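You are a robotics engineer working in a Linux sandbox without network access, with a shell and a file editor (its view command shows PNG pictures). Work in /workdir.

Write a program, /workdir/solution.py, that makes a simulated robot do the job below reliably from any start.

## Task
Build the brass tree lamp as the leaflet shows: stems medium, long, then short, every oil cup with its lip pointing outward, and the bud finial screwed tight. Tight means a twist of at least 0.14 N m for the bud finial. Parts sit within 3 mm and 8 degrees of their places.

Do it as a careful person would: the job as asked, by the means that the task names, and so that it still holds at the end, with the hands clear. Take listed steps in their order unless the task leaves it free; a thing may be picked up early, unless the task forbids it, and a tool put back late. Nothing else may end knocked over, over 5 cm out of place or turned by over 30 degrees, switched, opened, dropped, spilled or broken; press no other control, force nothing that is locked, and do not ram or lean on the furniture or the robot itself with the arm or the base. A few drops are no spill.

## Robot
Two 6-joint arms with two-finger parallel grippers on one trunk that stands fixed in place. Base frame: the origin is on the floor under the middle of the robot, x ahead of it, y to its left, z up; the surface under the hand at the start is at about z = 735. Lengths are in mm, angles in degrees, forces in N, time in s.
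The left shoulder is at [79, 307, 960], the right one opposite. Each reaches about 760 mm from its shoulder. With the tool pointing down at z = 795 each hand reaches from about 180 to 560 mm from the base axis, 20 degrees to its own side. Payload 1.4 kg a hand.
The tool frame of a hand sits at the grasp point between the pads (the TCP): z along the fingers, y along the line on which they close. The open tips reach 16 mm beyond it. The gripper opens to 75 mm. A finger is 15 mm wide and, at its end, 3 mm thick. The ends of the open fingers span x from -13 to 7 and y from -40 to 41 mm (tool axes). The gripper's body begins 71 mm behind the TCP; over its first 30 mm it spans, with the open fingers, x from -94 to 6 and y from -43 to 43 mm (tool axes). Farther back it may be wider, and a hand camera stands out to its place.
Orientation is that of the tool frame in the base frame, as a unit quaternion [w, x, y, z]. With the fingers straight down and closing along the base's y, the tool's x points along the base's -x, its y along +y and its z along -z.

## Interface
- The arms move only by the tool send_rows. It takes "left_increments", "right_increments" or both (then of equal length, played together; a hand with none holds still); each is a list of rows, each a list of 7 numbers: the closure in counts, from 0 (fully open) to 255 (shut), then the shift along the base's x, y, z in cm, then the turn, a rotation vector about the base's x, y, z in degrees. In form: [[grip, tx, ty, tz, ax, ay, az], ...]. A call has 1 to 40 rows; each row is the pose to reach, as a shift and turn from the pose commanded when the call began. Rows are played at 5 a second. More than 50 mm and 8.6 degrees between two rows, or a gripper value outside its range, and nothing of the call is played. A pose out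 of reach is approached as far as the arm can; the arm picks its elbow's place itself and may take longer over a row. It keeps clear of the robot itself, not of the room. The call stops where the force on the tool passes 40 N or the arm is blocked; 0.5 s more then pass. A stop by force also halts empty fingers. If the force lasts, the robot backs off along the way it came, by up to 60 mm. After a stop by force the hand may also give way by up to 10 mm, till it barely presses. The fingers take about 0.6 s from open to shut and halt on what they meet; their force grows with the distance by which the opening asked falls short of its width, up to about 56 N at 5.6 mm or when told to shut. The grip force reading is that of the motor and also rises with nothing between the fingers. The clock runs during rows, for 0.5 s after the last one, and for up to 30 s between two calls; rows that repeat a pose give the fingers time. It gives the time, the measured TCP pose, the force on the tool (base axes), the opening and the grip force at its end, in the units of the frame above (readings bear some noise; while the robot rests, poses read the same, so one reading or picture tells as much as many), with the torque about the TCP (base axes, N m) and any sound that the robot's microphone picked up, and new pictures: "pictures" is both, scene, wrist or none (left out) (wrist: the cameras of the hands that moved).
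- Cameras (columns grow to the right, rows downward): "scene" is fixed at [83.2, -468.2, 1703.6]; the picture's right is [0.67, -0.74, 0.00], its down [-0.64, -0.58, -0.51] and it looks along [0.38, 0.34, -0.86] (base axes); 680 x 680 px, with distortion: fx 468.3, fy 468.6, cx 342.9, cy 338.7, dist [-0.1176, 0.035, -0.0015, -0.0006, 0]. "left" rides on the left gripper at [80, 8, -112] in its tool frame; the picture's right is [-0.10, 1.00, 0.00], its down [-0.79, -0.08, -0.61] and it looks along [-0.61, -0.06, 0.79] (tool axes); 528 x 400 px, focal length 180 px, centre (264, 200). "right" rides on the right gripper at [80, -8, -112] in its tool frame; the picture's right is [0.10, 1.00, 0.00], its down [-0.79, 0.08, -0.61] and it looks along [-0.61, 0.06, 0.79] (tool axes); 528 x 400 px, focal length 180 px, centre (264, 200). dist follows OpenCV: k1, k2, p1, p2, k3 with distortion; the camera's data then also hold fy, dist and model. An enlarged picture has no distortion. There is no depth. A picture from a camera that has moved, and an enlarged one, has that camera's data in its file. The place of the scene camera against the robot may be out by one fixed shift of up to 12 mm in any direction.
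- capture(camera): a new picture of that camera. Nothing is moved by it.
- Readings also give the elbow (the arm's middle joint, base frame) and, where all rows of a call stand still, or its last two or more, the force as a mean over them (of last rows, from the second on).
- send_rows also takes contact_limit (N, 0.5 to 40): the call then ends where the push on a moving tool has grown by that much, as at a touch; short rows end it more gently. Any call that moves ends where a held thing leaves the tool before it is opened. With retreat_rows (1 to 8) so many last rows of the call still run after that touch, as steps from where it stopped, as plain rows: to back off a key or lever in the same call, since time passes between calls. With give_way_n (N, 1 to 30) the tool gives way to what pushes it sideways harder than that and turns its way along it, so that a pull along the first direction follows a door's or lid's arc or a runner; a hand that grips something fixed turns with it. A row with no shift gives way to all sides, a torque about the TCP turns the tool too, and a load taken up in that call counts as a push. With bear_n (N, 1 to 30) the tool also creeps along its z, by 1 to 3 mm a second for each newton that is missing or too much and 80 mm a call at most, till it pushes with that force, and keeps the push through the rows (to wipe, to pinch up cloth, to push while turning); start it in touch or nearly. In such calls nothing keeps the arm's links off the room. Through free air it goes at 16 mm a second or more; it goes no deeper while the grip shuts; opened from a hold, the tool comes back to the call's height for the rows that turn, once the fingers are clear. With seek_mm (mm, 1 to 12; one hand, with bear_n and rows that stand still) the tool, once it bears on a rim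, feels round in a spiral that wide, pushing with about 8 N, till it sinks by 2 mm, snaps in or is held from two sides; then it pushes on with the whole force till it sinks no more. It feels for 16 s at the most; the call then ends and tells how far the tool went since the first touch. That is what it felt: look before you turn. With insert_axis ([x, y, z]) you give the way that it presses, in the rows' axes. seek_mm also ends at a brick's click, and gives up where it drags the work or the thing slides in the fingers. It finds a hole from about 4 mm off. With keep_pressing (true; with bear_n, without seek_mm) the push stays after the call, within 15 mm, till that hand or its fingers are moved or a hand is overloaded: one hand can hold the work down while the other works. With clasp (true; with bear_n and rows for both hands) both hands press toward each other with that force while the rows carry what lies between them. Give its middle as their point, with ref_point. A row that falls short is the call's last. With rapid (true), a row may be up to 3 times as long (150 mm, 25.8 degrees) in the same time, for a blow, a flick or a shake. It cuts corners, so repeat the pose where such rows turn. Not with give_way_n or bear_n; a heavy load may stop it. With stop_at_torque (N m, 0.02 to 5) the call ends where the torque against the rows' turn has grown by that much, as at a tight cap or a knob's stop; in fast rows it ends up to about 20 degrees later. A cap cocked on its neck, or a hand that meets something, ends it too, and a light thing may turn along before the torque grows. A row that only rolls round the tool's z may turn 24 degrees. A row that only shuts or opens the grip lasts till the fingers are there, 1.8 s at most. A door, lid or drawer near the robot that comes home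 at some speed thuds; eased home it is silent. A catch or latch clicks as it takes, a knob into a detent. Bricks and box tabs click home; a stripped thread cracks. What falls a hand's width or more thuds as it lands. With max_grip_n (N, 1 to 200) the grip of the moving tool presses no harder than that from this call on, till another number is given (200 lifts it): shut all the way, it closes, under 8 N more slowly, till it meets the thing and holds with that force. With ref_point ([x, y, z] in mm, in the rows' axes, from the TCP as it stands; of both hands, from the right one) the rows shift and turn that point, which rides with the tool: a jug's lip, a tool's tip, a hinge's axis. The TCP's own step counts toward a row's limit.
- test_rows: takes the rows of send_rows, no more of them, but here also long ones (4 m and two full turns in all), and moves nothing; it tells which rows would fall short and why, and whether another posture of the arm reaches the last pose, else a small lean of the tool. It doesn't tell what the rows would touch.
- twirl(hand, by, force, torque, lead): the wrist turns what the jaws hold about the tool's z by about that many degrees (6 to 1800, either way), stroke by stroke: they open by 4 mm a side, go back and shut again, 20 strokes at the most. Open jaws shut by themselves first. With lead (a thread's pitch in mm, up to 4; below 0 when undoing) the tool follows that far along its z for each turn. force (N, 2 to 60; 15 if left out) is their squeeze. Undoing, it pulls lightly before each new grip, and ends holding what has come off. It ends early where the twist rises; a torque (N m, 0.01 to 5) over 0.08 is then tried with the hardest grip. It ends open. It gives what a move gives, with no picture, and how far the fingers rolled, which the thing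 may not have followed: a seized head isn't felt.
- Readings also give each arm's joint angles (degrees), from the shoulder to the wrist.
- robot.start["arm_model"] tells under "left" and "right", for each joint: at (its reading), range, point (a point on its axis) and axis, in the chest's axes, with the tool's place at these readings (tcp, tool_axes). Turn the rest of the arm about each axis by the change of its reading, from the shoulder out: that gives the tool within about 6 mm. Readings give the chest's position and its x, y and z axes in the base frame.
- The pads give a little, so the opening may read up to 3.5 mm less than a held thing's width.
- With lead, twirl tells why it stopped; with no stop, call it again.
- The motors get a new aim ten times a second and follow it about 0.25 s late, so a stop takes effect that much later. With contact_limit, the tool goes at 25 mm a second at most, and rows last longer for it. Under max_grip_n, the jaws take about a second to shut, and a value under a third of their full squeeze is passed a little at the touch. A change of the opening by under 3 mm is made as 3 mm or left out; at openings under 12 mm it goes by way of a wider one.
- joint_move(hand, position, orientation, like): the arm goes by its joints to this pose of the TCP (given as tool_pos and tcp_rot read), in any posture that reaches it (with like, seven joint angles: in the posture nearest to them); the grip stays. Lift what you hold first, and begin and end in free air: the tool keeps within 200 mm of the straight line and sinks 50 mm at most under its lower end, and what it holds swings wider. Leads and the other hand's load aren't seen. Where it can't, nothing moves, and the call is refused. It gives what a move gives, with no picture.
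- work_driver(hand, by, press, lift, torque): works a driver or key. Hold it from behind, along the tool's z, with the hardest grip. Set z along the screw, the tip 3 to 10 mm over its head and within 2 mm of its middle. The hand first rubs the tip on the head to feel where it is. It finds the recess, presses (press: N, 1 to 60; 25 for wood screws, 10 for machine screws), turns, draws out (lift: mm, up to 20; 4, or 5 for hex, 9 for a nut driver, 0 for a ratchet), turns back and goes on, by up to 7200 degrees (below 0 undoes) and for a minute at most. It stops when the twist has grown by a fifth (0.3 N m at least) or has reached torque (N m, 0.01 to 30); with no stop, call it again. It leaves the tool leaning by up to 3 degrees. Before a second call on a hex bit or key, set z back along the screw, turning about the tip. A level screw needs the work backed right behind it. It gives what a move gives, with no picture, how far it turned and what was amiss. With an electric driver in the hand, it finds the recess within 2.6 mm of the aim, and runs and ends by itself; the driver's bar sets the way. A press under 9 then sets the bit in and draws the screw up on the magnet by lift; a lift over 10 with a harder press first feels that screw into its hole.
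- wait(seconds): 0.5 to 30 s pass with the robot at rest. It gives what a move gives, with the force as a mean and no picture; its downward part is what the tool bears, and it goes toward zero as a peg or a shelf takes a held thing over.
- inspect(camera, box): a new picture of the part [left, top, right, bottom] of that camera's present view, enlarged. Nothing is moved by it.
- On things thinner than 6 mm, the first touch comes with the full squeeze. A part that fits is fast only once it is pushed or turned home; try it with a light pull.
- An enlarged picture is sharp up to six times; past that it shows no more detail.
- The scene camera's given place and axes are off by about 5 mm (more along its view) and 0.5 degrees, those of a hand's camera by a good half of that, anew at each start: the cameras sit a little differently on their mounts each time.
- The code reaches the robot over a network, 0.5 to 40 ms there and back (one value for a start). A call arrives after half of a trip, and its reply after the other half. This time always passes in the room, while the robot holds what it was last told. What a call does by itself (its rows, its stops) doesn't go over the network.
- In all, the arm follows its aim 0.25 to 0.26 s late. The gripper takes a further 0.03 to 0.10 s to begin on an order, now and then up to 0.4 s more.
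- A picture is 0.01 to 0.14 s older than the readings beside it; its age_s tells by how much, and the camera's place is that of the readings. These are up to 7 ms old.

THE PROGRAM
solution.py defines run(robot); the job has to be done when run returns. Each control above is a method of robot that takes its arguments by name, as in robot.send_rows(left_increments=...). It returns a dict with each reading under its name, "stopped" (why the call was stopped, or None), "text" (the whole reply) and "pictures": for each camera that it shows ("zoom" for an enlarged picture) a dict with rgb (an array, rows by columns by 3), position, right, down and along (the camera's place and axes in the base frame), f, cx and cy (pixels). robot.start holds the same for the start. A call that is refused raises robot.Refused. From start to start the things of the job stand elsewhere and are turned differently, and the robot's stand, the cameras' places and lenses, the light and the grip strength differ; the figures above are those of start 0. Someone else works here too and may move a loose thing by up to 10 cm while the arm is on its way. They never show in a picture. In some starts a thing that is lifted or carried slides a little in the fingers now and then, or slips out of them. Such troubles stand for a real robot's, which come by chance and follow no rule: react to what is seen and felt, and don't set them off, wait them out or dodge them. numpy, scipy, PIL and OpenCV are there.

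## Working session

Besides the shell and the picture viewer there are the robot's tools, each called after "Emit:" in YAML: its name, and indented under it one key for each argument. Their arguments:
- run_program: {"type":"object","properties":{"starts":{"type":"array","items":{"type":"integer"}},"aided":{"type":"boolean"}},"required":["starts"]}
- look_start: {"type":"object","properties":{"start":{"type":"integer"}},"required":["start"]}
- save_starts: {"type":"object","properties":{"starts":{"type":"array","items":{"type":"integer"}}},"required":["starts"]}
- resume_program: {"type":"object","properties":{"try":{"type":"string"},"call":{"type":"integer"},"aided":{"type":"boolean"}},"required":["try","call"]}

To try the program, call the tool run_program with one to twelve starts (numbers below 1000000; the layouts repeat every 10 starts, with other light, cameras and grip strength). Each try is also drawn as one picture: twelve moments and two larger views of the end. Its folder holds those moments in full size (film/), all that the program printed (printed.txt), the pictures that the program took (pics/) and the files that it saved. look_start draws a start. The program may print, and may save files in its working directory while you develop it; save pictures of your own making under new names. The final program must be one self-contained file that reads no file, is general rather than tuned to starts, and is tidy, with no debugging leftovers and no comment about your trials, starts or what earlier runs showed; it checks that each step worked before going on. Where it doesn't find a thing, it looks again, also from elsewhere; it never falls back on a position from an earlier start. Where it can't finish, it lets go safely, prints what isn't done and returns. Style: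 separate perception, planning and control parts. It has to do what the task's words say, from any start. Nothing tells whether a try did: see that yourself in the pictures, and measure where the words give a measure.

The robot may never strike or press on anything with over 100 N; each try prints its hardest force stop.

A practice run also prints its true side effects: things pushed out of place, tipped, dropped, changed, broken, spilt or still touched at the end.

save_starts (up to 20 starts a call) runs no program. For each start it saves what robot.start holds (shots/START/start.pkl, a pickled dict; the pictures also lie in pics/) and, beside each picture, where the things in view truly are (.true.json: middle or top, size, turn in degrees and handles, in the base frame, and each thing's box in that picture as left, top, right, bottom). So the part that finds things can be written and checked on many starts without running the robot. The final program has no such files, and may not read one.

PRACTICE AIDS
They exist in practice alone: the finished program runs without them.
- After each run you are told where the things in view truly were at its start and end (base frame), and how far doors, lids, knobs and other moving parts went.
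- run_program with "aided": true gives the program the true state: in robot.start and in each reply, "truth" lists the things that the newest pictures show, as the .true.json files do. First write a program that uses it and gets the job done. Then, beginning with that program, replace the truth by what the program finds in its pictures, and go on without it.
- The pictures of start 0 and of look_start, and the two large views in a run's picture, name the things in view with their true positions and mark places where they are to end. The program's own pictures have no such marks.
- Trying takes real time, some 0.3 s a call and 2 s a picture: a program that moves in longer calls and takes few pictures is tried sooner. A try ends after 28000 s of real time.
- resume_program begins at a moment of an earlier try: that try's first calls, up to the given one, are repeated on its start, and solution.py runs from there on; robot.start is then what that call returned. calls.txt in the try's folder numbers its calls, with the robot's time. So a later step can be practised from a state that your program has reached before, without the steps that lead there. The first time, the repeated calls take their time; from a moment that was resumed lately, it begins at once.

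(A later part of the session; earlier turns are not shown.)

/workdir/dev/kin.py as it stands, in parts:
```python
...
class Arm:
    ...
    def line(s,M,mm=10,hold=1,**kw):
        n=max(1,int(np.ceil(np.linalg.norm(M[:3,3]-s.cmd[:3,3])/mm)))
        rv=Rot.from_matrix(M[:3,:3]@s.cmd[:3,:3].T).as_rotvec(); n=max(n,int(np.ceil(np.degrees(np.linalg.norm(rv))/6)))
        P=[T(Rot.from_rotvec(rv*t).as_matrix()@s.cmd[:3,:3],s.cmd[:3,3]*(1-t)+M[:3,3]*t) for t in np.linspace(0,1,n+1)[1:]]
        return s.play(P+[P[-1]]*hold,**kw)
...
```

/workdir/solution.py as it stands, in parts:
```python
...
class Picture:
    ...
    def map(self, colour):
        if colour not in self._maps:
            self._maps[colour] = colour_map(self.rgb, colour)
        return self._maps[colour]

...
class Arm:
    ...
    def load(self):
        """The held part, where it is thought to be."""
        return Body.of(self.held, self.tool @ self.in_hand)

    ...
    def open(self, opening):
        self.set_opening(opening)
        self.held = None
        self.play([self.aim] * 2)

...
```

```bash
cd /workdir && sed -n 2330,2598p solution.py
```

```text
        self.shaken = False
        for crown in list(self.scene.fitted):
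            for cup in filter(None, self.scene.cups_on(crown)):
                self.check(crown, cup, from_here=False)


class Screwing:
    """Screws the finial down the rod, stroke by stroke."""

    def __init__(self, shop, fitting):
        self.shop, self.scene, self.builder, self.fitting = shop, shop.scene, shop.builder, fitting
        self.loaded_steps = 0
        self.finial = self.axis = self.midway = None

    def start(self):
        """Rests the held finial on the rod's end and gives it a first turn, so that the thread takes."""
        builder, fitting = self.builder, self.fitting
        fitting.start_on_rod(THREAD_LEAD_IN, 3.0)
        builder.relax()
        builder.push(-UP, 18)
        fitting.side_view = False
        self.shop.park(self.shop.helper)
        point, aim = builder.load.pose[:3, 3], builder.model.tool(builder.aim)
        forward, _ = turning_range(builder.model, self.scene.obstacles(), aim, point, builder.opening + 16)
        builder.swing(point, max(forward, -45), 0.5)
        fitting.release()

    def sight(self):
        """The way from where the finial is thought to be to where it is seen, and the gap under it."""
        stem, finial = self.scene.on_rod(SHORT), self.finial
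        seen, under = self.fitting.sight(stem, invert(stem.pose) @ finial.pose, finial)
        if seen.match < 0.4:
            self.fitting.unchecked = self.scene.foot, finial
            raise Setback("the finial is not to be seen on the rod")
        return (seen.pose - finial.pose)[:3, 3], seen.pose[2, 3] - under.pose[2, 3] - SHORT.height

    def approach(self, obstacles):
        """Brings the open hand round the finial, midway between the ends of a stroke."""
        builder = self.builder
        self.shop.park(self.shop.helper)
        tool = plan_screwing(builder.model, obstacles, self.finial, SCREW_OPENING)
        builder.set_opening(SCREW_OPENING + 10)
        self.shop.travel(builder, shift(clear_way(builder.model, obstacles, tool, SCREW_OPENING)) @ tool)
        builder.slide(tool, 60)
        way, _ = self.sight()
        self.midway, self.axis = shift(way) @ tool, self.finial.pose[:3, 3] + way + FINIAL.grip_height * UP

    def let_go(self, angle):
        """Opens the hand and swings it round the finial, till it stands at that angle from midway."""
        builder = self.builder
        builder.open(SCREW_OPENING)
        builder.swing(self.axis, angle - wrap(bearing(builder.tool[:3, 1]) - bearing(self.midway[:3, 1])))
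        builder.slide(turn_about(self.axis, angle) @ self.midway, 30)

    def grip(self, angle):
        self.let_go(angle)
        self.builder.shut(SCREW_SQUEEZE)
        if abs(self.builder.opening - FINIAL.grip_width) > 4:
            self.fitting.unchecked = self.scene.foot, self.finial
            raise Setback("the fingers did not close on the finial")

    @property
    def way_left(self):
        return self.finial.pose[2, 3] - self.scene.seat(FINIAL)[2, 3]

    def stroke(self, first, last, **options):
        """Turns the finial from one angle of the hand to another; tells whether a rising twist stopped that.

        The soft arm follows the rod, so the way that the hand takes tells where the rod truly is.
        """
        builder, sink = self.builder, THREAD_PITCH * (first - last) / 360
        self.grip(first)
        start = builder.tool
        stopped = builder.swing(self.axis, last - first, sink + 0.4, **options)
        if stopped and "torque" not in stopped:
            raise Setback(f"the hand stopped in a stroke: {stopped}")
        if not stopped:
            down = shift(0, 0, -min(sink, self.way_left))
            self.finial.pose, self.midway = down @ self.finial.pose, down @ self.midway
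            self.axis += min(abs(first - last) / 150, 0.7) * (pivot_of(start, builder.tool, self.axis) - self.axis)
        return bool(stopped)

    def is_down(self):
        """Whether the finial has been turned far enough to be on the stem, or is seen to be."""
        if self.way_left < 3:
            return True
        self.let_go(0)
        return self.sight()[1] < 3.5

    def pull_tight(self, first, last):
        """Turns on in small steps till the twist is well over what is asked; tells whether it came to that.

        At not much more the pads slip and the loose foot turns, so the aim comes down as the steps add up.
        """
        twists = []
        self.grip(first)
        for _ in range(int(min(first - last, 60) / 3)):
            self.builder.swing(self.axis, -3.0)
            twists.append(self.builder.twist)
            self.loaded_steps += twists[-1] > 0.1
            aim = np.interp(self.loaded_steps, (8, 15), (AIMED_TWIST, LEAST_TWIST))
            if len(twists) > 5 and np.mean(twists[-3:]) > aim:
                return True
        return False

    def screw_down(self, obstacles):
        """Makes strokes till the finial is tight. One that binds before it is down has started askew, and is undone."""
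        for number in range(MOST_STROKES):
            forward, back = turning_range(self.builder.model, obstacles, self.midway, self.axis, SCREW_OPENING)
            if back - forward < 30:
                raise Setback("there is no room to turn the finial")
            if not self.stroke(back if number or forward > -30 else 0, forward, stop_at_torque=SEATING_TORQUE):
                continue
            if not self.is_down():
                for _ in range(2):
                    self.stroke(forward, back)
            elif self.pull_tight(back, forward):
                return
        raise Setback("the finial does not come tight")

    def tighten(self):
        self.finial, self.fitting.side_view = self.scene.on_rod(FINIAL), False
        obstacles = self.scene.obstacles(self.finial)
        self.approach(obstacles)
        try:
            self.screw_down(obstacles)
        finally:
            self.let_go(0)
            self.shop.withdraw(self.builder)


class Assembly:
    """Goes through the leaflet's steps, and picks up the thread after each setback."""

    def __init__(self, robot):
        self.shop = Workshop(robot)
        self.scene, self.builder = self.shop.scene, self.shop.builder
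        self.handling = Handling(self.shop)
        self.fitting = Fitting(self.shop, self.handling)
        self.screwing = Screwing(self.shop, self.fitting)
        self.surveyed = self.tight = False
        self.tries = 0

    def look_round(self):
        self.shop.get_bearings()
        self.shop.survey()
        self.surveyed = True

    def loose(self, kind):
        """The loose parts of a kind; missing ones are searched for first."""
        self.shop.search(kind)
        parts = [part for part in self.scene.loose if part.kind is kind]
        if not parts:
            raise Setback(f"no {kind.name} is to be found")
        return parts

    def rod_costs(self, kind):
        scene = self.scene
        return fitting_costs(self.builder.model, scene.obstacles(), kind, scene.seat(kind), self.fitting.over_rod(kind))

    def clear_behind(self):
        """Brings forward the parts to which the growing lamp would bar the way."""
        for kind in STACK[2:]:
            part = self.loose(kind)[0]
            if self.shop.arm_for(part.middle) is self.builder:
                now, later = (picking_costs(self.builder.model, scene, part)[0].min()
                              for scene in (self.scene, self.scene.finished()))
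                if later >= now + 2:
                    self.handling.fetch([part], self.rod_costs(kind), early=True)

    def stack(self, kind):
        if kind is LOWER_CROWN and self.tries < MOST_TRIES / 2:
            self.clear_behind()
        if self.handling.fetch(self.loose(kind), self.rod_costs(kind)):
            (self.screwing.start if kind is FINIAL else self.fitting.thread)()

    def hang_cup(self, crown):
        """Fills the farthest free socket; a cup that sits badly in one is set right first."""
        scene, cups = self.scene, self.loose(CUP)
        free = [socket for socket, cup in zip(sockets_of(crown), scene.cups_on(crown)) if cup is None]
        socket = max(free, key=lambda socket: norm(socket[:3, 3] - self.builder.model.shoulder[:3, 3]))
        for stray, near in itertools.product(cups, free):
            if norm(stray.middle - near[:3, 3]) < 40:
                socket, cups = near, [stray]
                self.fitting.unchecked = crown, Body.of(CUP, socket)
        costs = fitting_costs(self.builder.model, scene.obstacles(cups[0]), CUP, socket, [hover_height(socket)])
        if self.handling.fetch(cups, costs):
            self.fitting.seat_cup(crown, socket)

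    def tighten(self):
        self.screwing.tighten()
        self.tight = True

    def steps_left(self):
        """The steps that are not done, in their order, as (description, action)."""
        if not self.surveyed:
            yield "finding the parts", self.look_round
        for kind in STACK:
            part = self.scene.on_rod(kind)
            if part is None:
                yield f"fitting the {kind.name}", functools.partial(self.stack, kind)
            for _ in range(self.scene.cups_on(part).count(None) if part else kind.folds):
                yield f"setting a cup on the {kind.name}", functools.partial(self.hang_cup, part)
        if not self.tight:
            yield "tightening the finial", self.tighten

    def free_hands(self):
        """Brings both hands, empty, into free air. A part that is on the rod already is let go there."""
        shop, scene = self.shop, self.scene
        for arm in shop.arms:
            if arm.closure == 255 and (not arm.held or scene.round_rod(arm.load)):
                shop.last_seen = arm.tool[:3, 3]
                self.fitting.shaken |= not arm.held and scene.near_rod(shop.last_seen, 130)
                arm.open(arm.opening + 16)
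            if grip_z(arm.tool) < HOVER_Z - 5 and not scene.near_rod(arm.tool[:3, 3]):
                arm.slide(raised(arm.tool, HOVER_Z))
            elif not arm.held and scene.obstacles().clearance(arm.shells(arm.joints[None]))[0] < 10:
                shop.withdraw(arm)
            if arm.held:
                self.handling.put_down(arm)

    def take_step(self, action):
        """Clears up after any setback, with a fresh survey now and then, and goes on with the action."""
        if self.surveyed:
            self.free_hands()
            self.shop.examine_strays()
            if self.tries and self.tries % 4 == 0 and self.scene.on_rod(FINIAL) is None:
                self.shop.survey()
        if self.fitting.unchecked:
            self.fitting.review()
        elif self.fitting.shaken:
            self.fitting.review_cups()
        else:
            action()

    def build(self):
        """Works till the lamp is done, or till many tries in a row bring it no farther."""
        fewest = np.inf
        while steps := list(self.steps_left()):
            fewest, self.tries = min(fewest, len(steps)), 0 if len(steps) < fewest else self.tries + 1
            if self.tries > MOST_TRIES:
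                return
            description, action = steps[0]
            attempt(description, self.take_step, action)

    def leave(self):
        """Lets go of whatever is held and takes both hands away from the lamp."""
        if not attempt("letting go", self.free_hands):
            attempt("letting go", self.free_hands)
        for arm in self.shop.arms:
            attempt("taking the hands away", self.shop.park, arm)


def attempt(description, action, *arguments):
    """Tells whether the action worked out. A computation that fails on an odd picture is a setback like any other."""
    try:
        action(*arguments)
    except Exception as setback:
        print(f"Setback in {description}: {setback}")
        return False
    return True


def run(robot):
    assembly = Assembly(robot)
    assembly.build()
    assembly.leave()
    undone = list(dict.fromkeys(description for description, _ in assembly.steps_left()))
    print("Not done: " + "; ".join(undone) if undone else "The lamp is built and the finial is tight.")
```

Emit:
run_program:
  starts: [135,136,138,139,147,141]
  aided: false

```text
start 135: the program ran to its end; ended at 1084 s after 758 calls; force stops 0; side effects: none; picture: runs/029_start135/film.png
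truly, at the start (base frame, mm): medium lamp stem middle [624.0, -253.0, 757.0], turned 11.0 degrees; four-armed crown middle [520.0, 190.0, 759.0], turned -90.0 degrees; brass oil cup middle [416.0, 410.0, 760.0], turned 60.0 degrees; brass oil cup middle [487.0, 416.0, 760.0], turned 100.0 degrees; brass oil cup middle [561.0, 410.0, 760.0], turned 110.0 degrees; brass oil cup middle [385.0, 154.0, 760.0], turned 43.0 degrees; long lamp stem middle [343.0, -342.0, 750.0], turned -89.0 degrees; three-armed crown middle [482.0, -438.0, 759.0], turned 121.0 degrees; brass oil cup middle [352.0, 319.0, 747.0], turned -95.0 degrees; brass oil cup middle [459.0, 307.0, 760.0], turned 160.0 degrees; brass oil cup middle [563.0, 322.0, 760.0], turned -30.0 degrees; short lamp stem middle [640.0, -457.0, 751.0], turned -78.0 degrees; bud finial middle [586.0, -154.0, 760.0], turned 170.0 degrees; lamp foot middle [478.0, -210.0, 863.0], turned -90.0 degrees; lamp work board middle [488.0, -280.0, 747.0], turned -90.0 degrees; green school t-shirt middle [423.0, 611.0, 769.0], its own corners (two of the hem, then the upper outer ends) [[436.0, 578.0, 745.0], [440.0, 604.0, 740.0], [508.0, 669.0, 740.0], [321.0, 584.0, 740.0]], the middle of its top edge [405.0, 655.0, 741.0], 22% lying open
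truly, at the end (base frame, mm): medium lamp stem middle [478.0, -210.0, 809.0], turned -10.0 degrees; four-armed crown middle [478.0, -211.0, 843.0], turned -89.0 degrees; brass oil cup middle [540.0, -209.0, 932.0], turned 0.0 degrees; brass oil cup middle [418.0, -273.0, 848.0], turned -134.0 degrees; brass oil cup middle [446.0, -157.0, 932.0], turned 120.0 degrees; brass oil cup middle [537.0, -149.0, 848.0], turned 46.0 degrees; long lamp stem middle [478.0, -210.0, 885.0], turned -92.0 degrees; three-armed crown middle [471.0, -222.0, 927.0], turned 150.0 degrees; brass oil cup middle [447.0, -264.0, 932.0], turned -120.0 degrees; brass oil cup middle [417.0, -152.0, 848.0], turned 135.0 degrees; brass oil cup middle [540.0, -270.0, 848.0], turned -46.0 degrees; short lamp stem middle [478.0, -211.0, 953.0], turned 110.0 degrees; bud finial middle [478.0, -210.0, 993.0], turned -43.0 degrees; lamp parts board middle [488.0, 280.0, 741.0], turned -90.0 degrees; green school t-shirt middle [423.0, 611.0, 769.0], its own corners (two of the hem, then the upper outer ends) [[436.0, 578.0, 745.0], [440.0, 604.0, 740.0], [508.0, 669.0, 740.0], [321.0, 584.0, 740.0]], the middle of its top edge [405.0, 655.0, 741.0], 22% lying open; washing basket middle [420.0, 605.0, 780.0], turned 0.0 degrees
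Setback in fitting the four-armed crown: the four-armed crown needs another grasp
The lamp is built and the finial is tight.

start 136: the program ran to its end; ended at 1119 s after 777 calls; force stops 0; side effects: none; picture: runs/029_start136/film.png
truly, at the start (base frame, mm): medium lamp stem middle [646.0, -322.0, 757.0], turned -5.0 degrees; four-armed crown middle [520.0, 140.0, 759.0], turned -90.0 degrees; brass oil cup middle [406.0, 339.0, 760.0], turned 150.0 degrees; brass oil cup middle [487.0, 366.0, 760.0], turned 100.0 degrees; brass oil cup middle [561.0, 360.0, 760.0], turned 110.0 degrees; brass oil cup middle [393.0, 112.0, 760.0], turned -15.0 degrees; long lamp stem middle [573.0, -425.0, 777.0], turned -90.0 degrees; three-armed crown middle [448.0, -499.0, 759.0], turned -128.0 degrees; brass oil cup middle [400.0, 224.0, 760.0], turned 45.0 degrees; brass oil cup middle [486.0, 275.0, 760.0], turned -110.0 degrees; brass oil cup middle [563.0, 272.0, 760.0], turned -30.0 degrees; short lamp stem middle [573.0, -490.0, 761.0], turned -90.0 degrees; bud finial middle [669.0, -210.0, 748.0], turned -31.0 degrees; lamp foot middle [478.0, -260.0, 863.0], turned -90.0 degrees; green school t-shirt middle [423.0, 561.0, 769.0], its own corners (two of the hem, then the upper outer ends) [[436.0, 528.0, 745.0], [440.0, 554.0, 740.0], [508.0, 619.0, 740.0], [321.0, 534.0, 740.0]], the middle of its top edge [405.0, 605.0, 741.0], 22% lying open; washing basket middle [420.0, 555.0, 780.0], turned 0.0 degrees
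truly, at the end (base frame, mm): medium lamp stem middle [478.0, -260.0, 809.0], turned -41.0 degrees; four-armed crown middle [478.0, -260.0, 843.0], turned -179.0 degrees; brass oil cup middle [416.0, -200.0, 848.0], turned 136.0 degrees; brass oil cup middle [418.0, -323.0, 848.0], turned -134.0 degrees; brass oil cup middle [445.0, -314.0, 932.0], turned -121.0 degrees; brass oil cup middle [536.0, -197.0, 848.0], turned 46.0 degrees; long lamp stem middle [478.0, -260.0, 885.0], turned -59.0 degrees; three-armed crown middle [491.0, -261.0, 927.0], turned -91.0 degrees; brass oil cup middle [538.0, -262.0, 932.0], turned 1.0 degrees; brass oil cup middle [447.0, -205.0, 932.0], turned 118.0 degrees; brass oil cup middle [540.0, -319.0, 848.0], turned -45.0 degrees; short lamp stem middle [477.0, -260.0, 953.0], turned -68.0 degrees; bud finial middle [478.0, -260.0, 993.0], turned -73.0 degrees; green school t-shirt middle [423.0, 561.0, 769.0], its own corners (two of the hem, then the upper outer ends) [[436.0, 528.0, 745.0], [440.0, 554.0, 740.0], [508.0, 619.0, 740.0], [321.0, 534.0, 740.0]], the middle of its top edge [405.0, 605.0, 741.0], 22% lying open; washing basket middle [420.0, 555.0, 780.0], turned 0.0 degrees; lamp foot middle [478.0, -260.0, 863.0], turned -90.0 degrees
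Setback in setting a cup on the four-armed crown: the oil cup is not under the hand
The lamp is built and the finial is tight.

start 138: the program ran to its end; ended at 1221 s after 834 calls; force stops 0; side effects: none; picture: runs/029_start138/film.png
truly, at the start (base frame, mm): medium lamp stem middle [646.0, -233.0, 753.0], turned 91.0 degrees; four-armed crown middle [516.0, 241.0, 759.0], turned -87.0 degrees; brass oil cup middle [401.0, 456.0, 760.0], turned 63.0 degrees; brass oil cup middle [472.0, 465.0, 760.0], turned 103.0 degrees; brass oil cup middle [546.0, 463.0, 760.0], turned 113.0 degrees; brass oil cup middle [380.0, 192.0, 760.0], turned 157.0 degrees; long lamp stem middle [482.0, -424.0, 777.0], turned 86.0 degrees; three-armed crown middle [451.0, -323.0, 759.0], turned -180.0 degrees; brass oil cup middle [380.0, 330.0, 760.0], turned 51.0 degrees; brass oil cup middle [475.0, 374.0, 760.0], turned -107.0 degrees; brass oil cup middle [552.0, 375.0, 760.0], turned -27.0 degrees; short lamp stem middle [573.0, -390.0, 761.0], turned -90.0 degrees; bud finial middle [654.0, -175.0, 748.0], turned -111.0 degrees; lamp foot middle [478.0, -160.0, 863.0], turned -90.0 degrees; washing basket middle [420.0, 655.0, 780.0], turned 0.0 degrees; green school t-shirt middle [423.0, 661.0, 769.0], its own corners (two of the hem, then the upper outer ends) [[436.0, 628.0, 745.0], [440.0, 654.0, 740.0], [508.0, 719.0, 740.0], [321.0, 634.0, 740.0]], the middle of its top edge [405.0, 705.0, 741.0], 22% lying open
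truly, at the end (base frame, mm): medium lamp stem middle [477.0, -161.0, 809.0], turned -5.0 degrees; four-armed crown middle [478.0, -161.0, 843.0], turned -89.0 degrees; brass oil cup middle [539.0, -159.0, 932.0], turned 1.0 degrees; brass oil cup middle [446.0, -109.0, 932.0], turned 121.0 degrees; brass oil cup middle [447.0, -215.0, 932.0], turned -120.0 degrees; brass oil cup middle [537.0, -99.0, 848.0], turned 46.0 degrees; long lamp stem middle [477.0, -161.0, 885.0], turned -55.0 degrees; three-armed crown middle [471.0, -173.0, 927.0], turned 151.0 degrees; brass oil cup middle [540.0, -219.0, 848.0], turned -45.0 degrees; brass oil cup middle [418.0, -223.0, 848.0], turned -134.0 degrees; brass oil cup middle [415.0, -102.0, 848.0], turned 137.0 degrees; short lamp stem middle [478.0, -161.0, 953.0], turned -70.0 degrees; bud finial middle [478.0, -161.0, 993.0], turned 45.0 degrees; lamp parts board middle [480.0, 329.0, 741.0], turned -87.0 degrees; leaflet middle [675.0, 322.0, 882.0], turned -88.0 degrees; lamp work board middle [488.0, -230.0, 747.0], turned -90.0 degrees
Setback in fitting the four-armed crown: the four-armed crown needs another grasp
Setback in fitting the long stem: the long stem slipped out of the fingers
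Setback in setting a cup on the three-armed crown: the oil cup slipped out of the fingers
The lamp is built and the finial is tight.

start 139: the program ran to its end; ended at 1132 s after 746 calls; force stops 0; side effects: none; picture: runs/029_start139/film.png
truly, at the start (base frame, mm): medium lamp stem middle [592.0, -255.0, 769.0], turned 125.0 degrees; four-armed crown middle [520.0, 140.0, 759.0], turned -90.0 degrees; brass oil cup middle [416.0, 360.0, 760.0], turned 60.0 degrees; brass oil cup middle [487.0, 366.0, 760.0], turned 100.0 degrees; brass oil cup middle [561.0, 360.0, 760.0], turned 110.0 degrees; brass oil cup middle [391.0, 161.0, 760.0], turned -54.0 degrees; long lamp stem middle [563.0, -398.0, 777.0], turned -7.0 degrees; three-armed crown middle [413.0, -466.0, 759.0], turned 105.0 degrees; brass oil cup middle [351.0, 256.0, 747.0], turned -110.0 degrees; brass oil cup middle [486.0, 275.0, 760.0], turned -110.0 degrees; brass oil cup middle [563.0, 272.0, 760.0], turned -30.0 degrees; short lamp stem middle [594.0, -514.0, 761.0], turned -29.0 degrees; bud finial middle [655.0, -313.0, 748.0], turned 156.0 degrees; lamp foot middle [478.0, -260.0, 863.0], turned -90.0 degrees; green school t-shirt middle [423.0, 561.0, 769.0], its own corners (two of the hem, then the upper outer ends) [[436.0, 528.0, 745.0], [440.0, 554.0, 740.0], [508.0, 619.0, 740.0], [321.0, 534.0, 740.0]], the middle of its top edge [405.0, 605.0, 741.0], 22% lying open; washing basket middle [420.0, 555.0, 780.0], turned 0.0 degrees
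truly, at the end (base frame, mm): medium lamp stem middle [478.0, -260.0, 809.0], turned -165.0 degrees; four-armed crown middle [477.0, -260.0, 843.0], turned -179.0 degrees; brass oil cup middle [538.0, -259.0, 932.0], turned 2.0 degrees; brass oil cup middle [417.0, -323.0, 848.0], turned -134.0 degrees; brass oil cup middle [447.0, -315.0, 932.0], turned -119.0 degrees; brass oil cup middle [536.0, -199.0, 848.0], turned 46.0 degrees; long lamp stem middle [477.0, -260.0, 885.0], turned 3.0 degrees; three-armed crown middle [470.0, -273.0, 927.0], turned 151.0 degrees; brass oil cup middle [445.0, -208.0, 932.0], turned 121.0 degrees; brass oil cup middle [416.0, -201.0, 848.0], turned 136.0 degrees; brass oil cup middle [539.0, -320.0, 848.0], turned -47.0 degrees; short lamp stem middle [477.0, -260.0, 953.0], turned 9.0 degrees; bud finial middle [477.0, -260.0, 993.0], turned -6.0 degrees; green school t-shirt middle [423.0, 561.0, 769.0], its own corners (two of the hem, then the upper outer ends) [[436.0, 528.0, 745.0], [440.0, 554.0, 740.0], [508.0, 619.0, 740.0], [321.0, 534.0, 740.0]], the middle of its top edge [405.0, 605.0, 741.0], 22% lying open; washing basket middle [420.0, 555.0, 780.0], turned 0.0 degrees; lamp foot middle [477.0, -260.0, 863.0], turned -90.0 degrees
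Setback in setting a cup on the four-armed crown: the oil cup is not under the hand
The lamp is built and the finial is tight.

start 147: the program ran to its end; ended at 1175 s after 805 calls; force stops 0; side effects: none; picture: runs/029_start147/film.png
truly, at the start (base frame, mm): medium lamp stem middle [642.0, -250.0, 753.0], turned -125.0 degrees; four-armed crown middle [520.0, 140.0, 759.0], turned -90.0 degrees; brass oil cup middle [416.0, 360.0, 760.0], turned 60.0 degrees; brass oil cup middle [487.0, 366.0, 760.0], turned 100.0 degrees; brass oil cup middle [561.0, 360.0, 760.0], turned 110.0 degrees; brass oil cup middle [398.0, 84.0, 760.0], turned -155.0 degrees; long lamp stem middle [573.0, -425.0, 777.0], turned -90.0 degrees; three-armed crown middle [442.0, -451.0, 759.0], turned -23.0 degrees; brass oil cup middle [349.0, 273.0, 747.0], turned -128.0 degrees; brass oil cup middle [486.0, 275.0, 760.0], turned -110.0 degrees; brass oil cup middle [563.0, 259.0, 760.0], turned -180.0 degrees; short lamp stem middle [342.0, -344.0, 751.0], turned 97.0 degrees; bud finial middle [616.0, -358.0, 752.0], turned 2.0 degrees; green school t-shirt middle [423.0, 561.0, 769.0], its own corners (two of the hem, then the upper outer ends) [[436.0, 528.0, 745.0], [440.0, 554.0, 740.0], [508.0, 619.0, 740.0], [321.0, 534.0, 740.0]], the middle of its top edge [405.0, 605.0, 741.0], 22% lying open; washing basket middle [420.0, 555.0, 780.0], turned 0.0 degrees; lamp foot middle [478.0, -260.0, 863.0], turned -90.0 degrees
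truly, at the end (base frame, mm): medium lamp stem middle [476.0, -260.0, 809.0], turned -160.0 degrees; four-armed crown middle [476.0, -261.0, 843.0], turned 180.0 degrees; brass oil cup middle [537.0, -261.0, 932.0], turned -1.0 degrees; brass oil cup middle [415.0, -322.0, 848.0], turned -135.0 degrees; brass oil cup middle [445.0, -314.0, 932.0], turned -121.0 degrees; brass oil cup middle [537.0, -321.0, 848.0], turned -47.0 degrees; long lamp stem middle [476.0, -261.0, 885.0], turned -65.0 degrees; three-armed crown middle [469.0, -248.0, 927.0], turned 29.0 degrees; brass oil cup middle [446.0, -206.0, 932.0], turned 119.0 degrees; brass oil cup middle [416.0, -201.0, 848.0], turned 135.0 degrees; brass oil cup middle [537.0, -201.0, 848.0], turned 45.0 degrees; short lamp stem middle [476.0, -261.0, 953.0], turned 52.0 degrees; bud finial middle [477.0, -261.0, 993.0], turned -25.0 degrees; green school t-shirt middle [423.0, 561.0, 769.0], its own corners (two of the hem, then the upper outer ends) [[436.0, 528.0, 745.0], [440.0, 554.0, 740.0], [508.0, 619.0, 740.0], [321.0, 534.0, 740.0]], the middle of its top edge [405.0, 605.0, 741.0], 22% lying open; washing basket middle [420.0, 555.0, 780.0], turned 0.0 degrees; lamp foot middle [477.0, -261.0, 863.0], turned -91.0 degrees
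Setback in fitting the four-armed crown: the bud finial needs another grasp
Setback in setting a cup on the four-armed crown: the oil cup is not under the hand
The lamp is built and the finial is tight.

start 141: the program ran to its end; ended at 1298 s after 885 calls; force stops 0; side effects: none; picture: runs/029_start141/film.png
truly, at the start (base frame, mm): medium lamp stem middle [626.0, -260.0, 757.0], turned 176.0 degrees; four-armed crown middle [499.0, 242.0, 759.0], turned -90.0 degrees; brass oil cup middle [396.0, 462.0, 760.0], turned 60.0 degrees; brass oil cup middle [467.0, 468.0, 760.0], turned 100.0 degrees; brass oil cup middle [541.0, 463.0, 760.0], turned 110.0 degrees; brass oil cup middle [378.0, 207.0, 760.0], turned 30.0 degrees; long lamp stem middle [516.0, -315.0, 777.0], turned 2.0 degrees; three-armed crown middle [405.0, -378.0, 759.0], turned -77.0 degrees; brass oil cup middle [381.0, 315.0, 760.0], turned 158.0 degrees; brass oil cup middle [378.0, 381.0, 760.0], turned 0.0 degrees; brass oil cup middle [542.0, 374.0, 760.0], turned -30.0 degrees; short lamp stem middle [558.0, -461.0, 751.0], turned -176.0 degrees; bud finial middle [588.0, -143.0, 760.0], turned -126.0 degrees; lamp foot middle [478.0, -160.0, 863.0], turned -90.0 degrees; lamp work board middle [488.0, -230.0, 747.0], turned -90.0 degrees; green school t-shirt middle [423.0, 661.0, 769.0], its own corners (two of the hem, then the upper outer ends) [[436.0, 628.0, 745.0], [440.0, 654.0, 740.0], [508.0, 719.0, 740.0], [321.0, 634.0, 740.0]], the middle of its top edge [405.0, 705.0, 741.0], 22% lying open
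truly, at the end (base frame, mm): medium lamp stem middle [477.0, -160.0, 809.0], turned 173.0 degrees; four-armed crown middle [476.0, -160.0, 843.0], turned -90.0 degrees; brass oil cup middle [538.0, -161.0, 932.0], turned -1.0 degrees; brass oil cup middle [446.0, -106.0, 932.0], turned 119.0 degrees; brass oil cup middle [445.0, -213.0, 932.0], turned -121.0 degrees; brass oil cup middle [536.0, -100.0, 848.0], turned 45.0 degrees; long lamp stem middle [476.0, -160.0, 885.0], turned 18.0 degrees; three-armed crown middle [470.0, -148.0, 927.0], turned 29.0 degrees; brass oil cup middle [537.0, -221.0, 848.0], turned -47.0 degrees; brass oil cup middle [416.0, -101.0, 848.0], turned 136.0 degrees; brass oil cup middle [417.0, -221.0, 848.0], turned -134.0 degrees; short lamp stem middle [477.0, -160.0, 953.0], turned 90.0 degrees; bud finial middle [477.0, -160.0, 993.0], turned 96.0 degrees; lamp parts board middle [467.0, 332.0, 741.0], turned -90.0 degrees; leaflet middle [673.0, 309.0, 882.0], turned -87.0 degrees; lamp work board middle [488.0, -230.0, 747.0], turned -90.0 degrees
Setback in fitting the four-armed crown: the four-armed crown needs another grasp
Setback in setting a cup on the four-armed crown: the oil cup is not under the hand
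Setback in setting a cup on the four-armed crown: the oil cup does not line up
Setback in setting a cup on the four-armed crown: the oil cup slipped out of the fingers
The lamp is built and the finial is tight.
```

```bash
cd /workdir; ls runs/029_start141 runs/029_start141/film; ls runs/029_start141/pics | wc -l; ls runs/029_start141/pics | head -20; grep -n -i "leaflet" solution.py | head -30
```

```text
runs/029_start141:
calls.txt
film
film.png
pics
printed.txt
solution.py

runs/029_start141/film:
00_0s.png
01_37s.png
02_75s.png
03_142s.png
04_210s.png
05_293s.png
06_453s.png
07_642s.png
08_839s.png
09_981s.png
10_1148s.png
11_1298s.png
650
000_left.json
000_left.png
000_right.json
000_right.png
000_scene.json
000_scene.png
002_zoom.json
002_zoom.png
005_zoom.json
005_zoom.png
007_right.json
007_right.png
010_right.json
010_right.png
012_right.json
012_right.png
015_right.json
015_right.png
017_right.json
017_right.png
1077:    def leaflet(self):
1115:            leaflet = np.vstack([box((116, 300), (330, 770), [-15]), box((215, 300), (330, 770), [290])])
1116:            pieces += [apply(self.work_board.pose, piece) for piece in (behind, leaflet)] + [self.basket.corners]
1878:        unseen = picture.mask([scene.leaflet]) | picture.screened()
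1952:            findings += find_parts(pictures, wanted, known, [scene.leaflet], scene.support, scene.zone)
2462:    """Goes through the leaflet's steps, and picks up the thread after each setback."""
```

View /workdir/runs/029_start141/film.png

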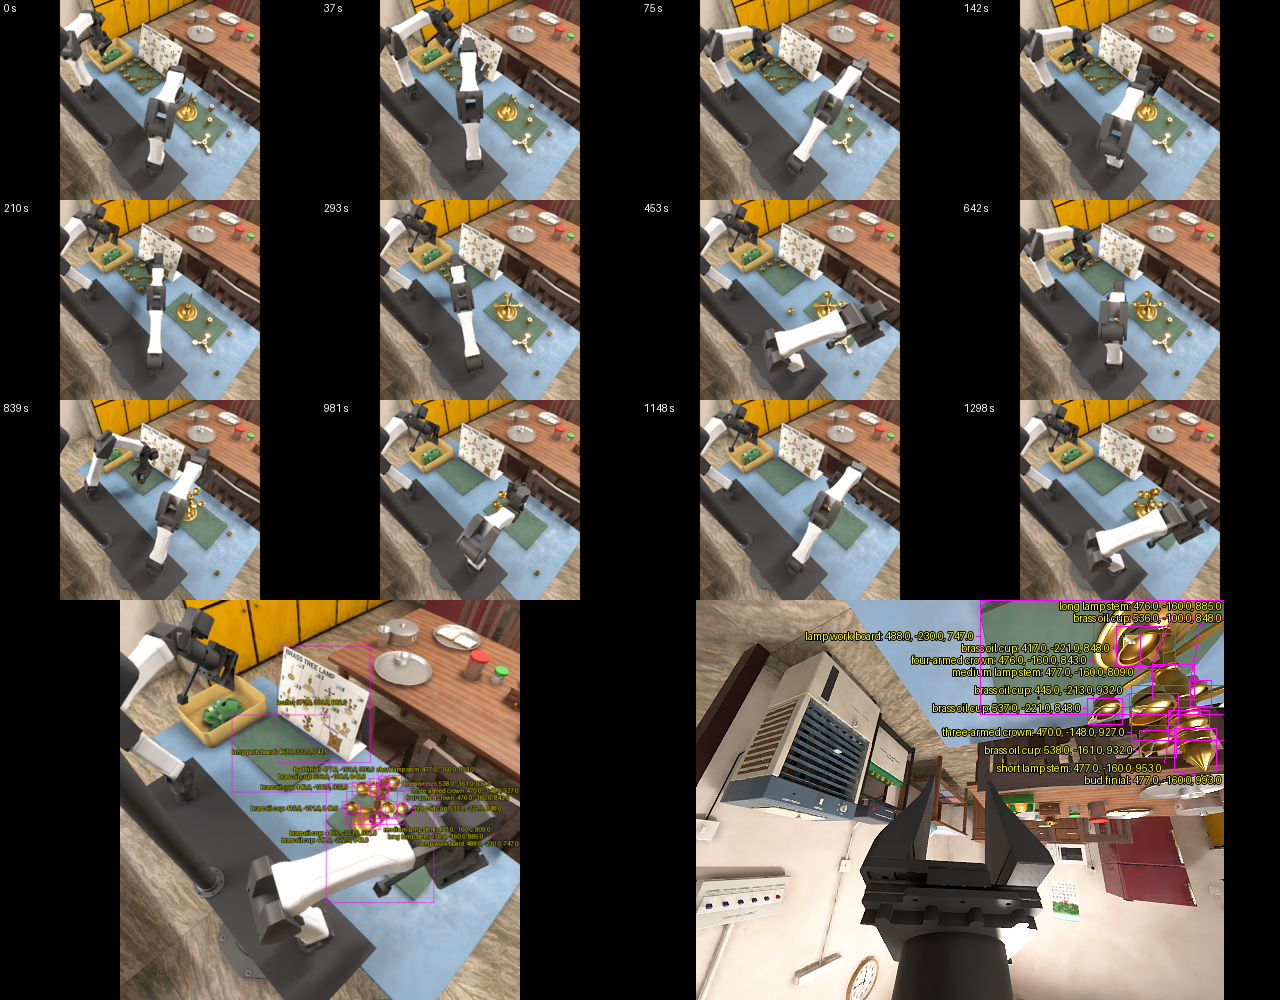

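```bash
cd /workdir && cat > dev/lf.py <<'E'
import sys,glob,cv2,numpy as np
run=sys.argv[1]
fs=sorted(glob.glob(run+'/film/*.png'))
ims=[cv2.imread(f) for f in fs]
print(ims[0].shape)
h,w=ims[0].shape[:2]
x0,y0,x1,y1=[int(v*w/200) for v in map(float,sys.argv[2:6])]
tiles=[]
for f,im in zip(fs,ims):
    t=cv2.resize(im[y0:y1,x0:x1],None,fx=1.6,fy=1.6,interpolation=cv2.INTER_CUBIC)
    for gx in range(0,t.shape[1],40): cv2.line(t,(gx,0),(gx,t.shape[0]),(0,0,255),1)
    cv2.putText(t,f.split('/')[-1][:-4],(3,14),0,.5,(0,255,255),2)
    tiles.append(t)
rows=[np.hstack(tiles[i:i+4]) for i in range(0,12,4)]
cv2.imwrite('/tmp/lf.png',np.vstack(rows))
E
python3 dev/lf.py runs/029_start141 70 15 130 85; sed -n 1060,1130p solution.py; python3 - <<'E'
import json,glob
for s in range(20):
    for f in glob.glob(f'/workdir/shots/{s}/pics/*.true.json'):
        t=json.load(open(f))
        things=t if isinstance(t,list) else t.get('things',t)
        for th in things:
            if 'leaflet' in str(th.get('name','')) or 'parts board' in str(th.get('name','')):
                print(s,f[-22:],{k:v for k,v in th.items() if k!='box'})
E
```

```text
(400, 640, 3)
    def boards(self):
        return [board for board in (self.work_board, self.parts_board) if board is not None]

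    @property
    def lamp(self):
        return [self.foot] + self.fitted if self.foot else []

    @property
    def pegs(self):
        return apply(self.work_board.pose, np.c_[PEGS, np.zeros(len(PEGS))])

    @property
    def zone(self):
        """Where loose parts can be."""
        return Convex(apply(self.work_board.pose, box((-260, 235), (-380, 765), (-60, 100))))

    @property
    def leaflet(self):
        return Body([np.vstack([box([x], (-235, 235), [z]) for x, z in ((122, -12), (122, 40), (235, 290))])],
                    self.parts_board.pose)

    @property
    def ledges(self):
        """The boards as solids that hide what lies on the table behind them."""
        return [Convex(apply(board.pose, np.vstack([board.pieces[0] - depth * UP for depth in (1.5, 20)])))
                for board in self.boards]

    @property
    def basket(self):
        """The solid round what stands beside the parts board."""
        return Convex(apply(self.work_board.pose, box((-260, 300), (750, 1200), (-100, 100))))

    def edge_distance(self, point):
        """How far the point lies outside the nearest board; negative over one."""
        gaps = np.array([np.abs(apply(invert(board.pose), point[None])[0]) - board.pieces[0].max(0)
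                         for board in self.boards])[:, :2]
        return (norm(np.maximum(gaps, 0)) + np.minimum(gaps.max(1), 0)).min()

    def support(self, point):
        return BOARD_Z if self.edge_distance(point) < 0 else TABLE_Z

    def settled(self, part):
        """A copy of the part that rests exactly on the table or a board, if it is that near to one."""
        gap = part.points[:, 2].min() - self.support(part.middle)
        return Body.of(part.kind, shift(0, 0, -gap * (abs(gap) < 6)) @ part.pose)

    def furniture(self, floor):
        """Solids for the table (filled up to the floor height), the robot's stand and all round the boards."""
        pieces = [box((-500, 1500), (-1500, 1500), (0, floor)), box((-500, 165), (-700, 700), (0, 900))]
        pieces += [box((-100, 140), (y - 55, y + 55), (0, 1010)) for y in (-300, 300)]
        pieces += [apply(board.pose, np.vstack([board.pieces[0], board.pieces[0] - 50 * UP])) for board in self.boards]
        if self.foot is None:
            pieces.append(box((370, 1500), (-1500, 1500), (0, 1000)))
        else:
            behind = box((232, 900), (-1000, 1500), (-100, 300))
            leaflet = np.vstack([box((116, 300), (330, 770), [-15]), box((215, 300), (330, 770), [290])])
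            pieces += [apply(self.work_board.pose, piece) for piece in (behind, leaflet)] + [self.basket.corners]
        return [Convex(piece) for piece in pieces]

    def obstacles(self, without=None, floor=TABLE_Z, others=()):
        clusters = [CUP.clusters[:0], *others, *map(clustered, self.strays)]
        clusters += [apply(body.pose, body.kind.clusters) for body in self.lamp + self.loose if body is not without]
        if self.work_board is not None:
            clusters += [clustered(np.vstack([ring(3.5, z, 4) for z in (4, 8, 12)])) + peg for peg in self.pegs]
        return Obstacles(self.furniture(floor), np.concatenate(clusters))

    def finished(self):
        """The scene as it would be with the whole lamp built, and the loose parts still where they are."""
        scene = copy.copy(self)
        scene.fitted = [Body.of(kind, self.seat(kind)) for kind in STACK]
        scene.fitted += [Body.of(CUP, socket) for crown in scene.fitted for socket in sockets_of(crown)]
5 cs/000_scene.true.json {'name': 'lamp parts board', 'centre': [488.0, 280.0, 741.0], 'size': [350.0, 230.0, 12.0], 'yaw': -90.0, 'tilt': 0, 'foot_top_z': [735.0, 747.0]}
5 cs/000_scene.true.json {'name': 'leaflet', 'centre': [668.0, 270.0, 882.0], 'size': [420.0, 121.0, 295.0], 'yaw': -90.0, 'tilt': 0, 'foot_top_z': [735.0, 1030.0]}
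5 cs/000_right.true.json {'name': 'lamp parts board', 'centre': [488.0, 280.0, 741.0], 'size': [350.0, 230.0, 12.0], 'yaw': -90.0, 'tilt': 0, 'foot_top_z': [735.0, 747.0]}
5 cs/000_right.true.json {'name': 'leaflet', 'centre': [668.0, 270.0, 882.0], 'size': [420.0, 121.0, 295.0], 'yaw': -90.0, 'tilt': 0, 'foot_top_z': [735.0, 1030.0]}
5 ics/000_left.true.json {'name': 'lamp parts board', 'centre': [488.0, 280.0, 741.0], 'size': [350.0, 230.0, 12.0], 'yaw': -90.0, 'tilt': 0, 'foot_top_z': [735.0, 747.0]}
5 ics/000_left.true.json {'name': 'leaflet', 'centre': [668.0, 270.0, 882.0], 'size': [420.0, 121.0, 295.0], 'yaw': -90.0, 'tilt': 0, 'foot_top_z': [735.0, 1030.0]}
15 cs/000_scene.true.json {'name': 'lamp parts board', 'centre': [488.0, 280.0, 741.0], 'size': [350.0, 230.0, 12.0], 'yaw': -90.0, 'tilt': 0, 'foot_top_z': [735.0, 747.0]}
15 cs/000_right.true.json {'name': 'lamp parts board', 'centre': [488.0, 280.0, 741.0], 'size': [350.0, 230.0, 12.0], 'yaw': -90.0, 'tilt': 0, 'foot_top_z': [735.0, 747.0]}
15 ics/000_left.true.json {'name': 'lamp parts board', 'centre': [488.0, 280.0, 741.0], 'size': [350.0, 230.0, 12.0], 'yaw': -90.0, 'tilt': 0, 'foot_top_z': [735.0, 747.0]}
16 cs/000_scene.true.json {'name': 'lamp parts board', 'centre': [488.0, 230.0, 741.0], 'size': [350.0, 230.0, 12.0], 'yaw': -90.0, 'tilt': 0, 'foot_top_z': [735.0, 747.0]}
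16 cs/000_right.true.json {'name': 'lamp parts board', 'centre': [488.0, 230.0, 741.0], 'size': [350.0, 230.0, 12.0], 'yaw': -90.0, 'tilt': 0, 'foot_top_z': [735.0, 747.0]}
16 ics/000_left.true.json {'name': 'lamp parts board', 'centre': [488.0, 230.0, 741.0], 'size': [350.0, 230.0, 12.0], 'yaw': -90.0, 'tilt': 0, 'foot_top_z': [735.0, 747.0]}
```

View /tmp/lf.png

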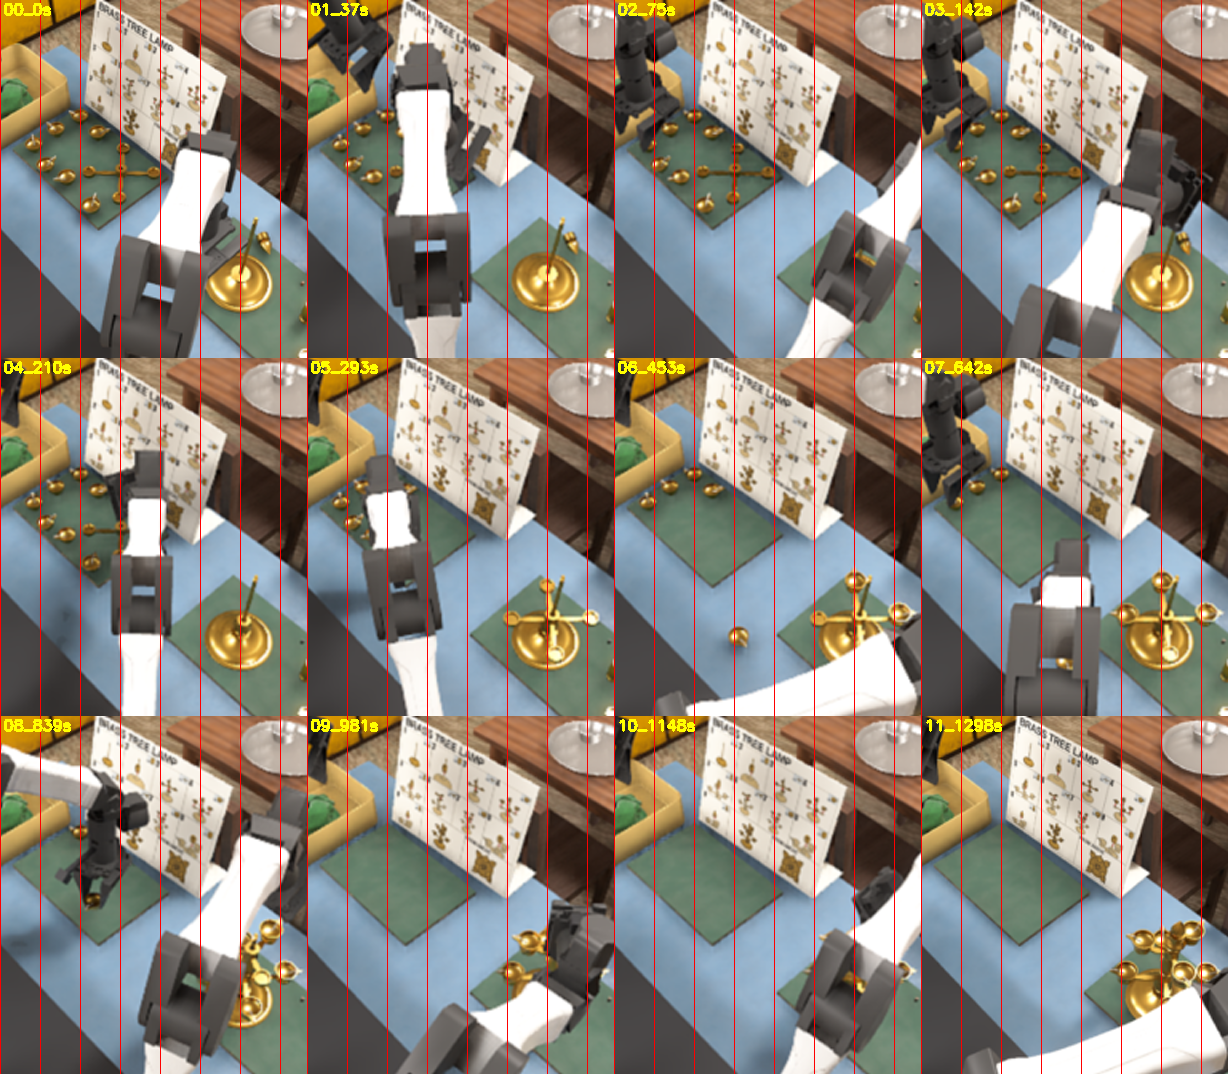

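```bash
cd /workdir && awk '$2>175 && $2<262' runs/029_start141/calls.txt | cut -c1-120; cat runs/029_start141/printed.txt; sed -n 2050,2160p solution.py
```

```text
119 176.7 s send_rows
120 178.6 s send_rows
121 180.6 s send_rows
122 180.6 s inspect
123 186.8 s send_rows
124 186.8 s capture
125 188.2 s send_rows
126 189.3 s send_rows
127 189.4 s inspect
128 190.5 s send_rows
129 191.6 s send_rows
130 192.6 s send_rows
131 193.5 s send_rows
132 195.1 s send_rows
133 197.0 s send_rows
134 197.1 s inspect
135 201.4 s send_rows
136 210.0 s send_rows
137 210.1 s capture
138 210.1 s inspect
139 217.6 s send_rows
140 220.3 s send_rows
141 220.4 s capture
142 220.4 s inspect
143 222.1 s send_rows
144 222.1 s inspect
145 223.1 s send_rows
146 225.2 s send_rows
147 227.1 s send_rows
148 228.9 s send_rows
149 228.9 s inspect
150 230.5 s send_rows
151 230.6 s capture
152 231.8 s send_rows
153 233.0 s send_rows
154 233.1 s inspect
155 234.1 s send_rows
156 235.4 s send_rows
157 236.8 s send_rows
158 237.9 s send_rows
159 239.6 s send_rows
160 239.7 s inspect
161 243.1 s send_rows
162 248.9 s send_rows
163 248.9 s capture
164 249.0 s inspect
165 250.5 s send_rows
166 250.5 s inspect
167 251.5 s send_rows
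168 253.6 s send_rows
169 255.5 s send_rows
170 257.3 s send_rows
171 257.3 s inspect
172 261.1 s send_rows
173 261.2 s inspect
Setback in fitting the four-armed crown: the four-armed crown needs another grasp
Setback in setting a cup on the four-armed crown: the oil cup is not under the hand
Setback in setting a cup on the four-armed crown: the oil cup does not line up
Setback in setting a cup on the four-armed crown: the oil cup slipped out of the fingers
The lamp is built and the finial is tight.
        overview = shop.learn_posture(arm)
        if not self.sees(arm, part, 15):
            shop.lose(part)
            raise Setback(f"the {kind.name} is not where it was")
        shop.mind_strays(overview)
        obstacles, pose = self.scene.obstacles(part), self.scene.settled(part).pose
        if best_placing(arm.model, obstacles, pose[None], invert(move.grasp), move.opening, [height]) is None:
            raise Setback(f"the {kind.name} needs another grasp")
        above = shift(0, 0, kind.radius + 8 if not kind.reach else 35)
        arm.slide(above @ part.pose @ move.grasp)
        if not self.sees(arm, part, 5, least_match=0.4):
            shop.lose(part)
            raise Setback(f"the {kind.name} is not under the hand")
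        tool = self.above_ground(part.pose @ move.grasp, move.opening)
        arm.slide(above @ tool)
        if arm.slide(tool, speed=40, contact_limit=14) and norm(arm.tool[:3, 3] - tool[:3, 3]) > 5:
            raise Setback(f"the fingers met something on the way to the {kind.name}")
        in_hand = invert(arm.tool) @ part.pose
        arm.shut(CARRY_SQUEEZE)
        if abs(arm.opening - move.width) > 5:
            shop.lose(part)
            arm.open(move.opening)
            raise Setback(f"the fingers did not close on the {kind.name}")
        self.scene.loose.remove(part)
        off_centre = apply(in_hand @ move.grasp, GRIP_POINT[None])[0, 1]
        arm.held, arm.in_hand, arm.taken_from = kind, shift(0, -off_centre, 0) @ in_hand, part.pose
        arm.slide(raised(arm.tool, height))
        self.look_in_hand(arm)

    def set_down(self, arm, poses, falls=False):
        """Stands or lays the held part at the handiest of the poses; gives it, if it is then seen to rest so."""
        kind, opening, shop = arm.held, min(arm.opening + 16, MAX_OPENING), self.shop
        pose = best_placing(arm.model, self.scene.obstacles(), poses, arm.in_hand, opening)
        if pose is None:
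            raise Setback(f"no way to set the {kind.name} down")
        shop.travel(arm, raised(pose @ invert(arm.in_hand), HOVER_Z))
        shop.mind_strays(shop.learn_posture(arm))
        if any(cdist(stray, apply(pose, kind.points)).min() < 5 for stray in self.scene.strays) or \
                best_placing(arm.model, self.scene.obstacles(), pose[None], arm.in_hand, opening) is None:
            raise Setback(f"the spot for the {kind.name} is not free")
        for height in (45, 14):
            tool = shift(0, 0, height) @ pose @ invert(arm.in_hand)
            if arm.slide(tool) or norm((arm.tool - tool)[:3, 3]) > 6:
                raise Setback(f"something is in the way of the {kind.name}")
        self.look_in_hand(arm)
        pose = nearest_equal(kind, pose, arm.load.pose)
        arm.slide(shift(0, 0, 8) @ pose @ invert(arm.in_hand), speed=40)
        arm.slide(shift(0, 0, -1) @ pose @ invert(arm.in_hand), speed=20)
        arm.relax()
        part = Body.of(kind, pose)
        arm.open(opening)
        arm.slide(raised(arm.tool, HOVER_Z))
        self.scene.loose.append(part)
        if falls or not self.sees(arm, part, 12, least_match=0.5):
            shop.lose(part)
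            shop.search(kind)
            return None
        return part

    def put_down(self, arm):
        """Gets rid of the held part at any free spot: upright, or as it lay before, or else as level as may be."""
        kind, obstacles, anyhow = arm.held, self.scene.obstacles(), LEVEL_GRIPS @ arm.in_hand
        spots = list(itertools.islice(free_spots(self.scene, obstacles, kind, [arm], 25), 4))
        steady = (np.eye(4), turn("y", 180.0 * kind.reversible), arm.taken_from)
        options = [(turn("z", AROUND) @ attitude, False) for attitude in steady]
        options += [(anyhow[tilt_of(anyhow) < most], True) for most in (10, 20, 40, 181)]
        for attitudes, falls in options:
            if spots and len(attitudes):
                poses = np.concatenate([resting_at(kind, attitudes, spot + 2 * falls * UP) for spot in spots])
                if best_placing(arm.model, obstacles, poses, arm.in_hand, arm.opening + 16) is not None:
                    return self.set_down(arm, poses, falls)
        return self.set_down(arm, arm.taken_from[None])

    def fetch(self, parts, goal_costs, early=False):
        """Brings the handiest of the parts toward the builder's hand, by way of stops; tells whether it is there.

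        early: the part is only to be brought to a stop.
        """
        name, shop = parts[0].kind.name, self.shop
        for _ in range(6):
            moves = [plan_move(self.scene, part, goal_costs, shop.builder, shop.helper, early) for part in parts]
            move = min(filter(None, moves), key=lambda move: move.cost, default=None)
            move = move or plan_clearing(self.scene, parts[0], shop.builder, shop.helper)
            if move is None:
                for part in parts:
                    shop.lose(part)
                raise Setback(f"no way to take the {name}")
            self.scene.failed_grasps.append(move.part.pose @ move.grasp)
            self.take(move)
            self.scene.failed_grasps.pop()
            if move.stop is None:
                return True
            moved = self.set_down(move.arm, move.part.kind.equals(move.stop), move.falls)
            if moved is None or (early and move.part in parts):
                return False
            parts = [moved] if move.part in parts else parts
        raise Setback(f"the {name} does not come to stand")


class Fitting:
    """Puts the part that the builder holds in its place on the lamp, and checks it there."""

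    def __init__(self, shop, handling):
        self.shop, self.scene, self.handling = shop, shop.scene, handling
        self.builder, self.helper = shop.builder, shop.helper
        self.side_view = self.shaken = False
        self.unchecked = None

    def watch(self, target):
        """Brings the helper's camera to look across the builder's line of sight."""
        sight = bearing(target - self.builder.model.camera(self.builder.joints)[:3, 3])
```

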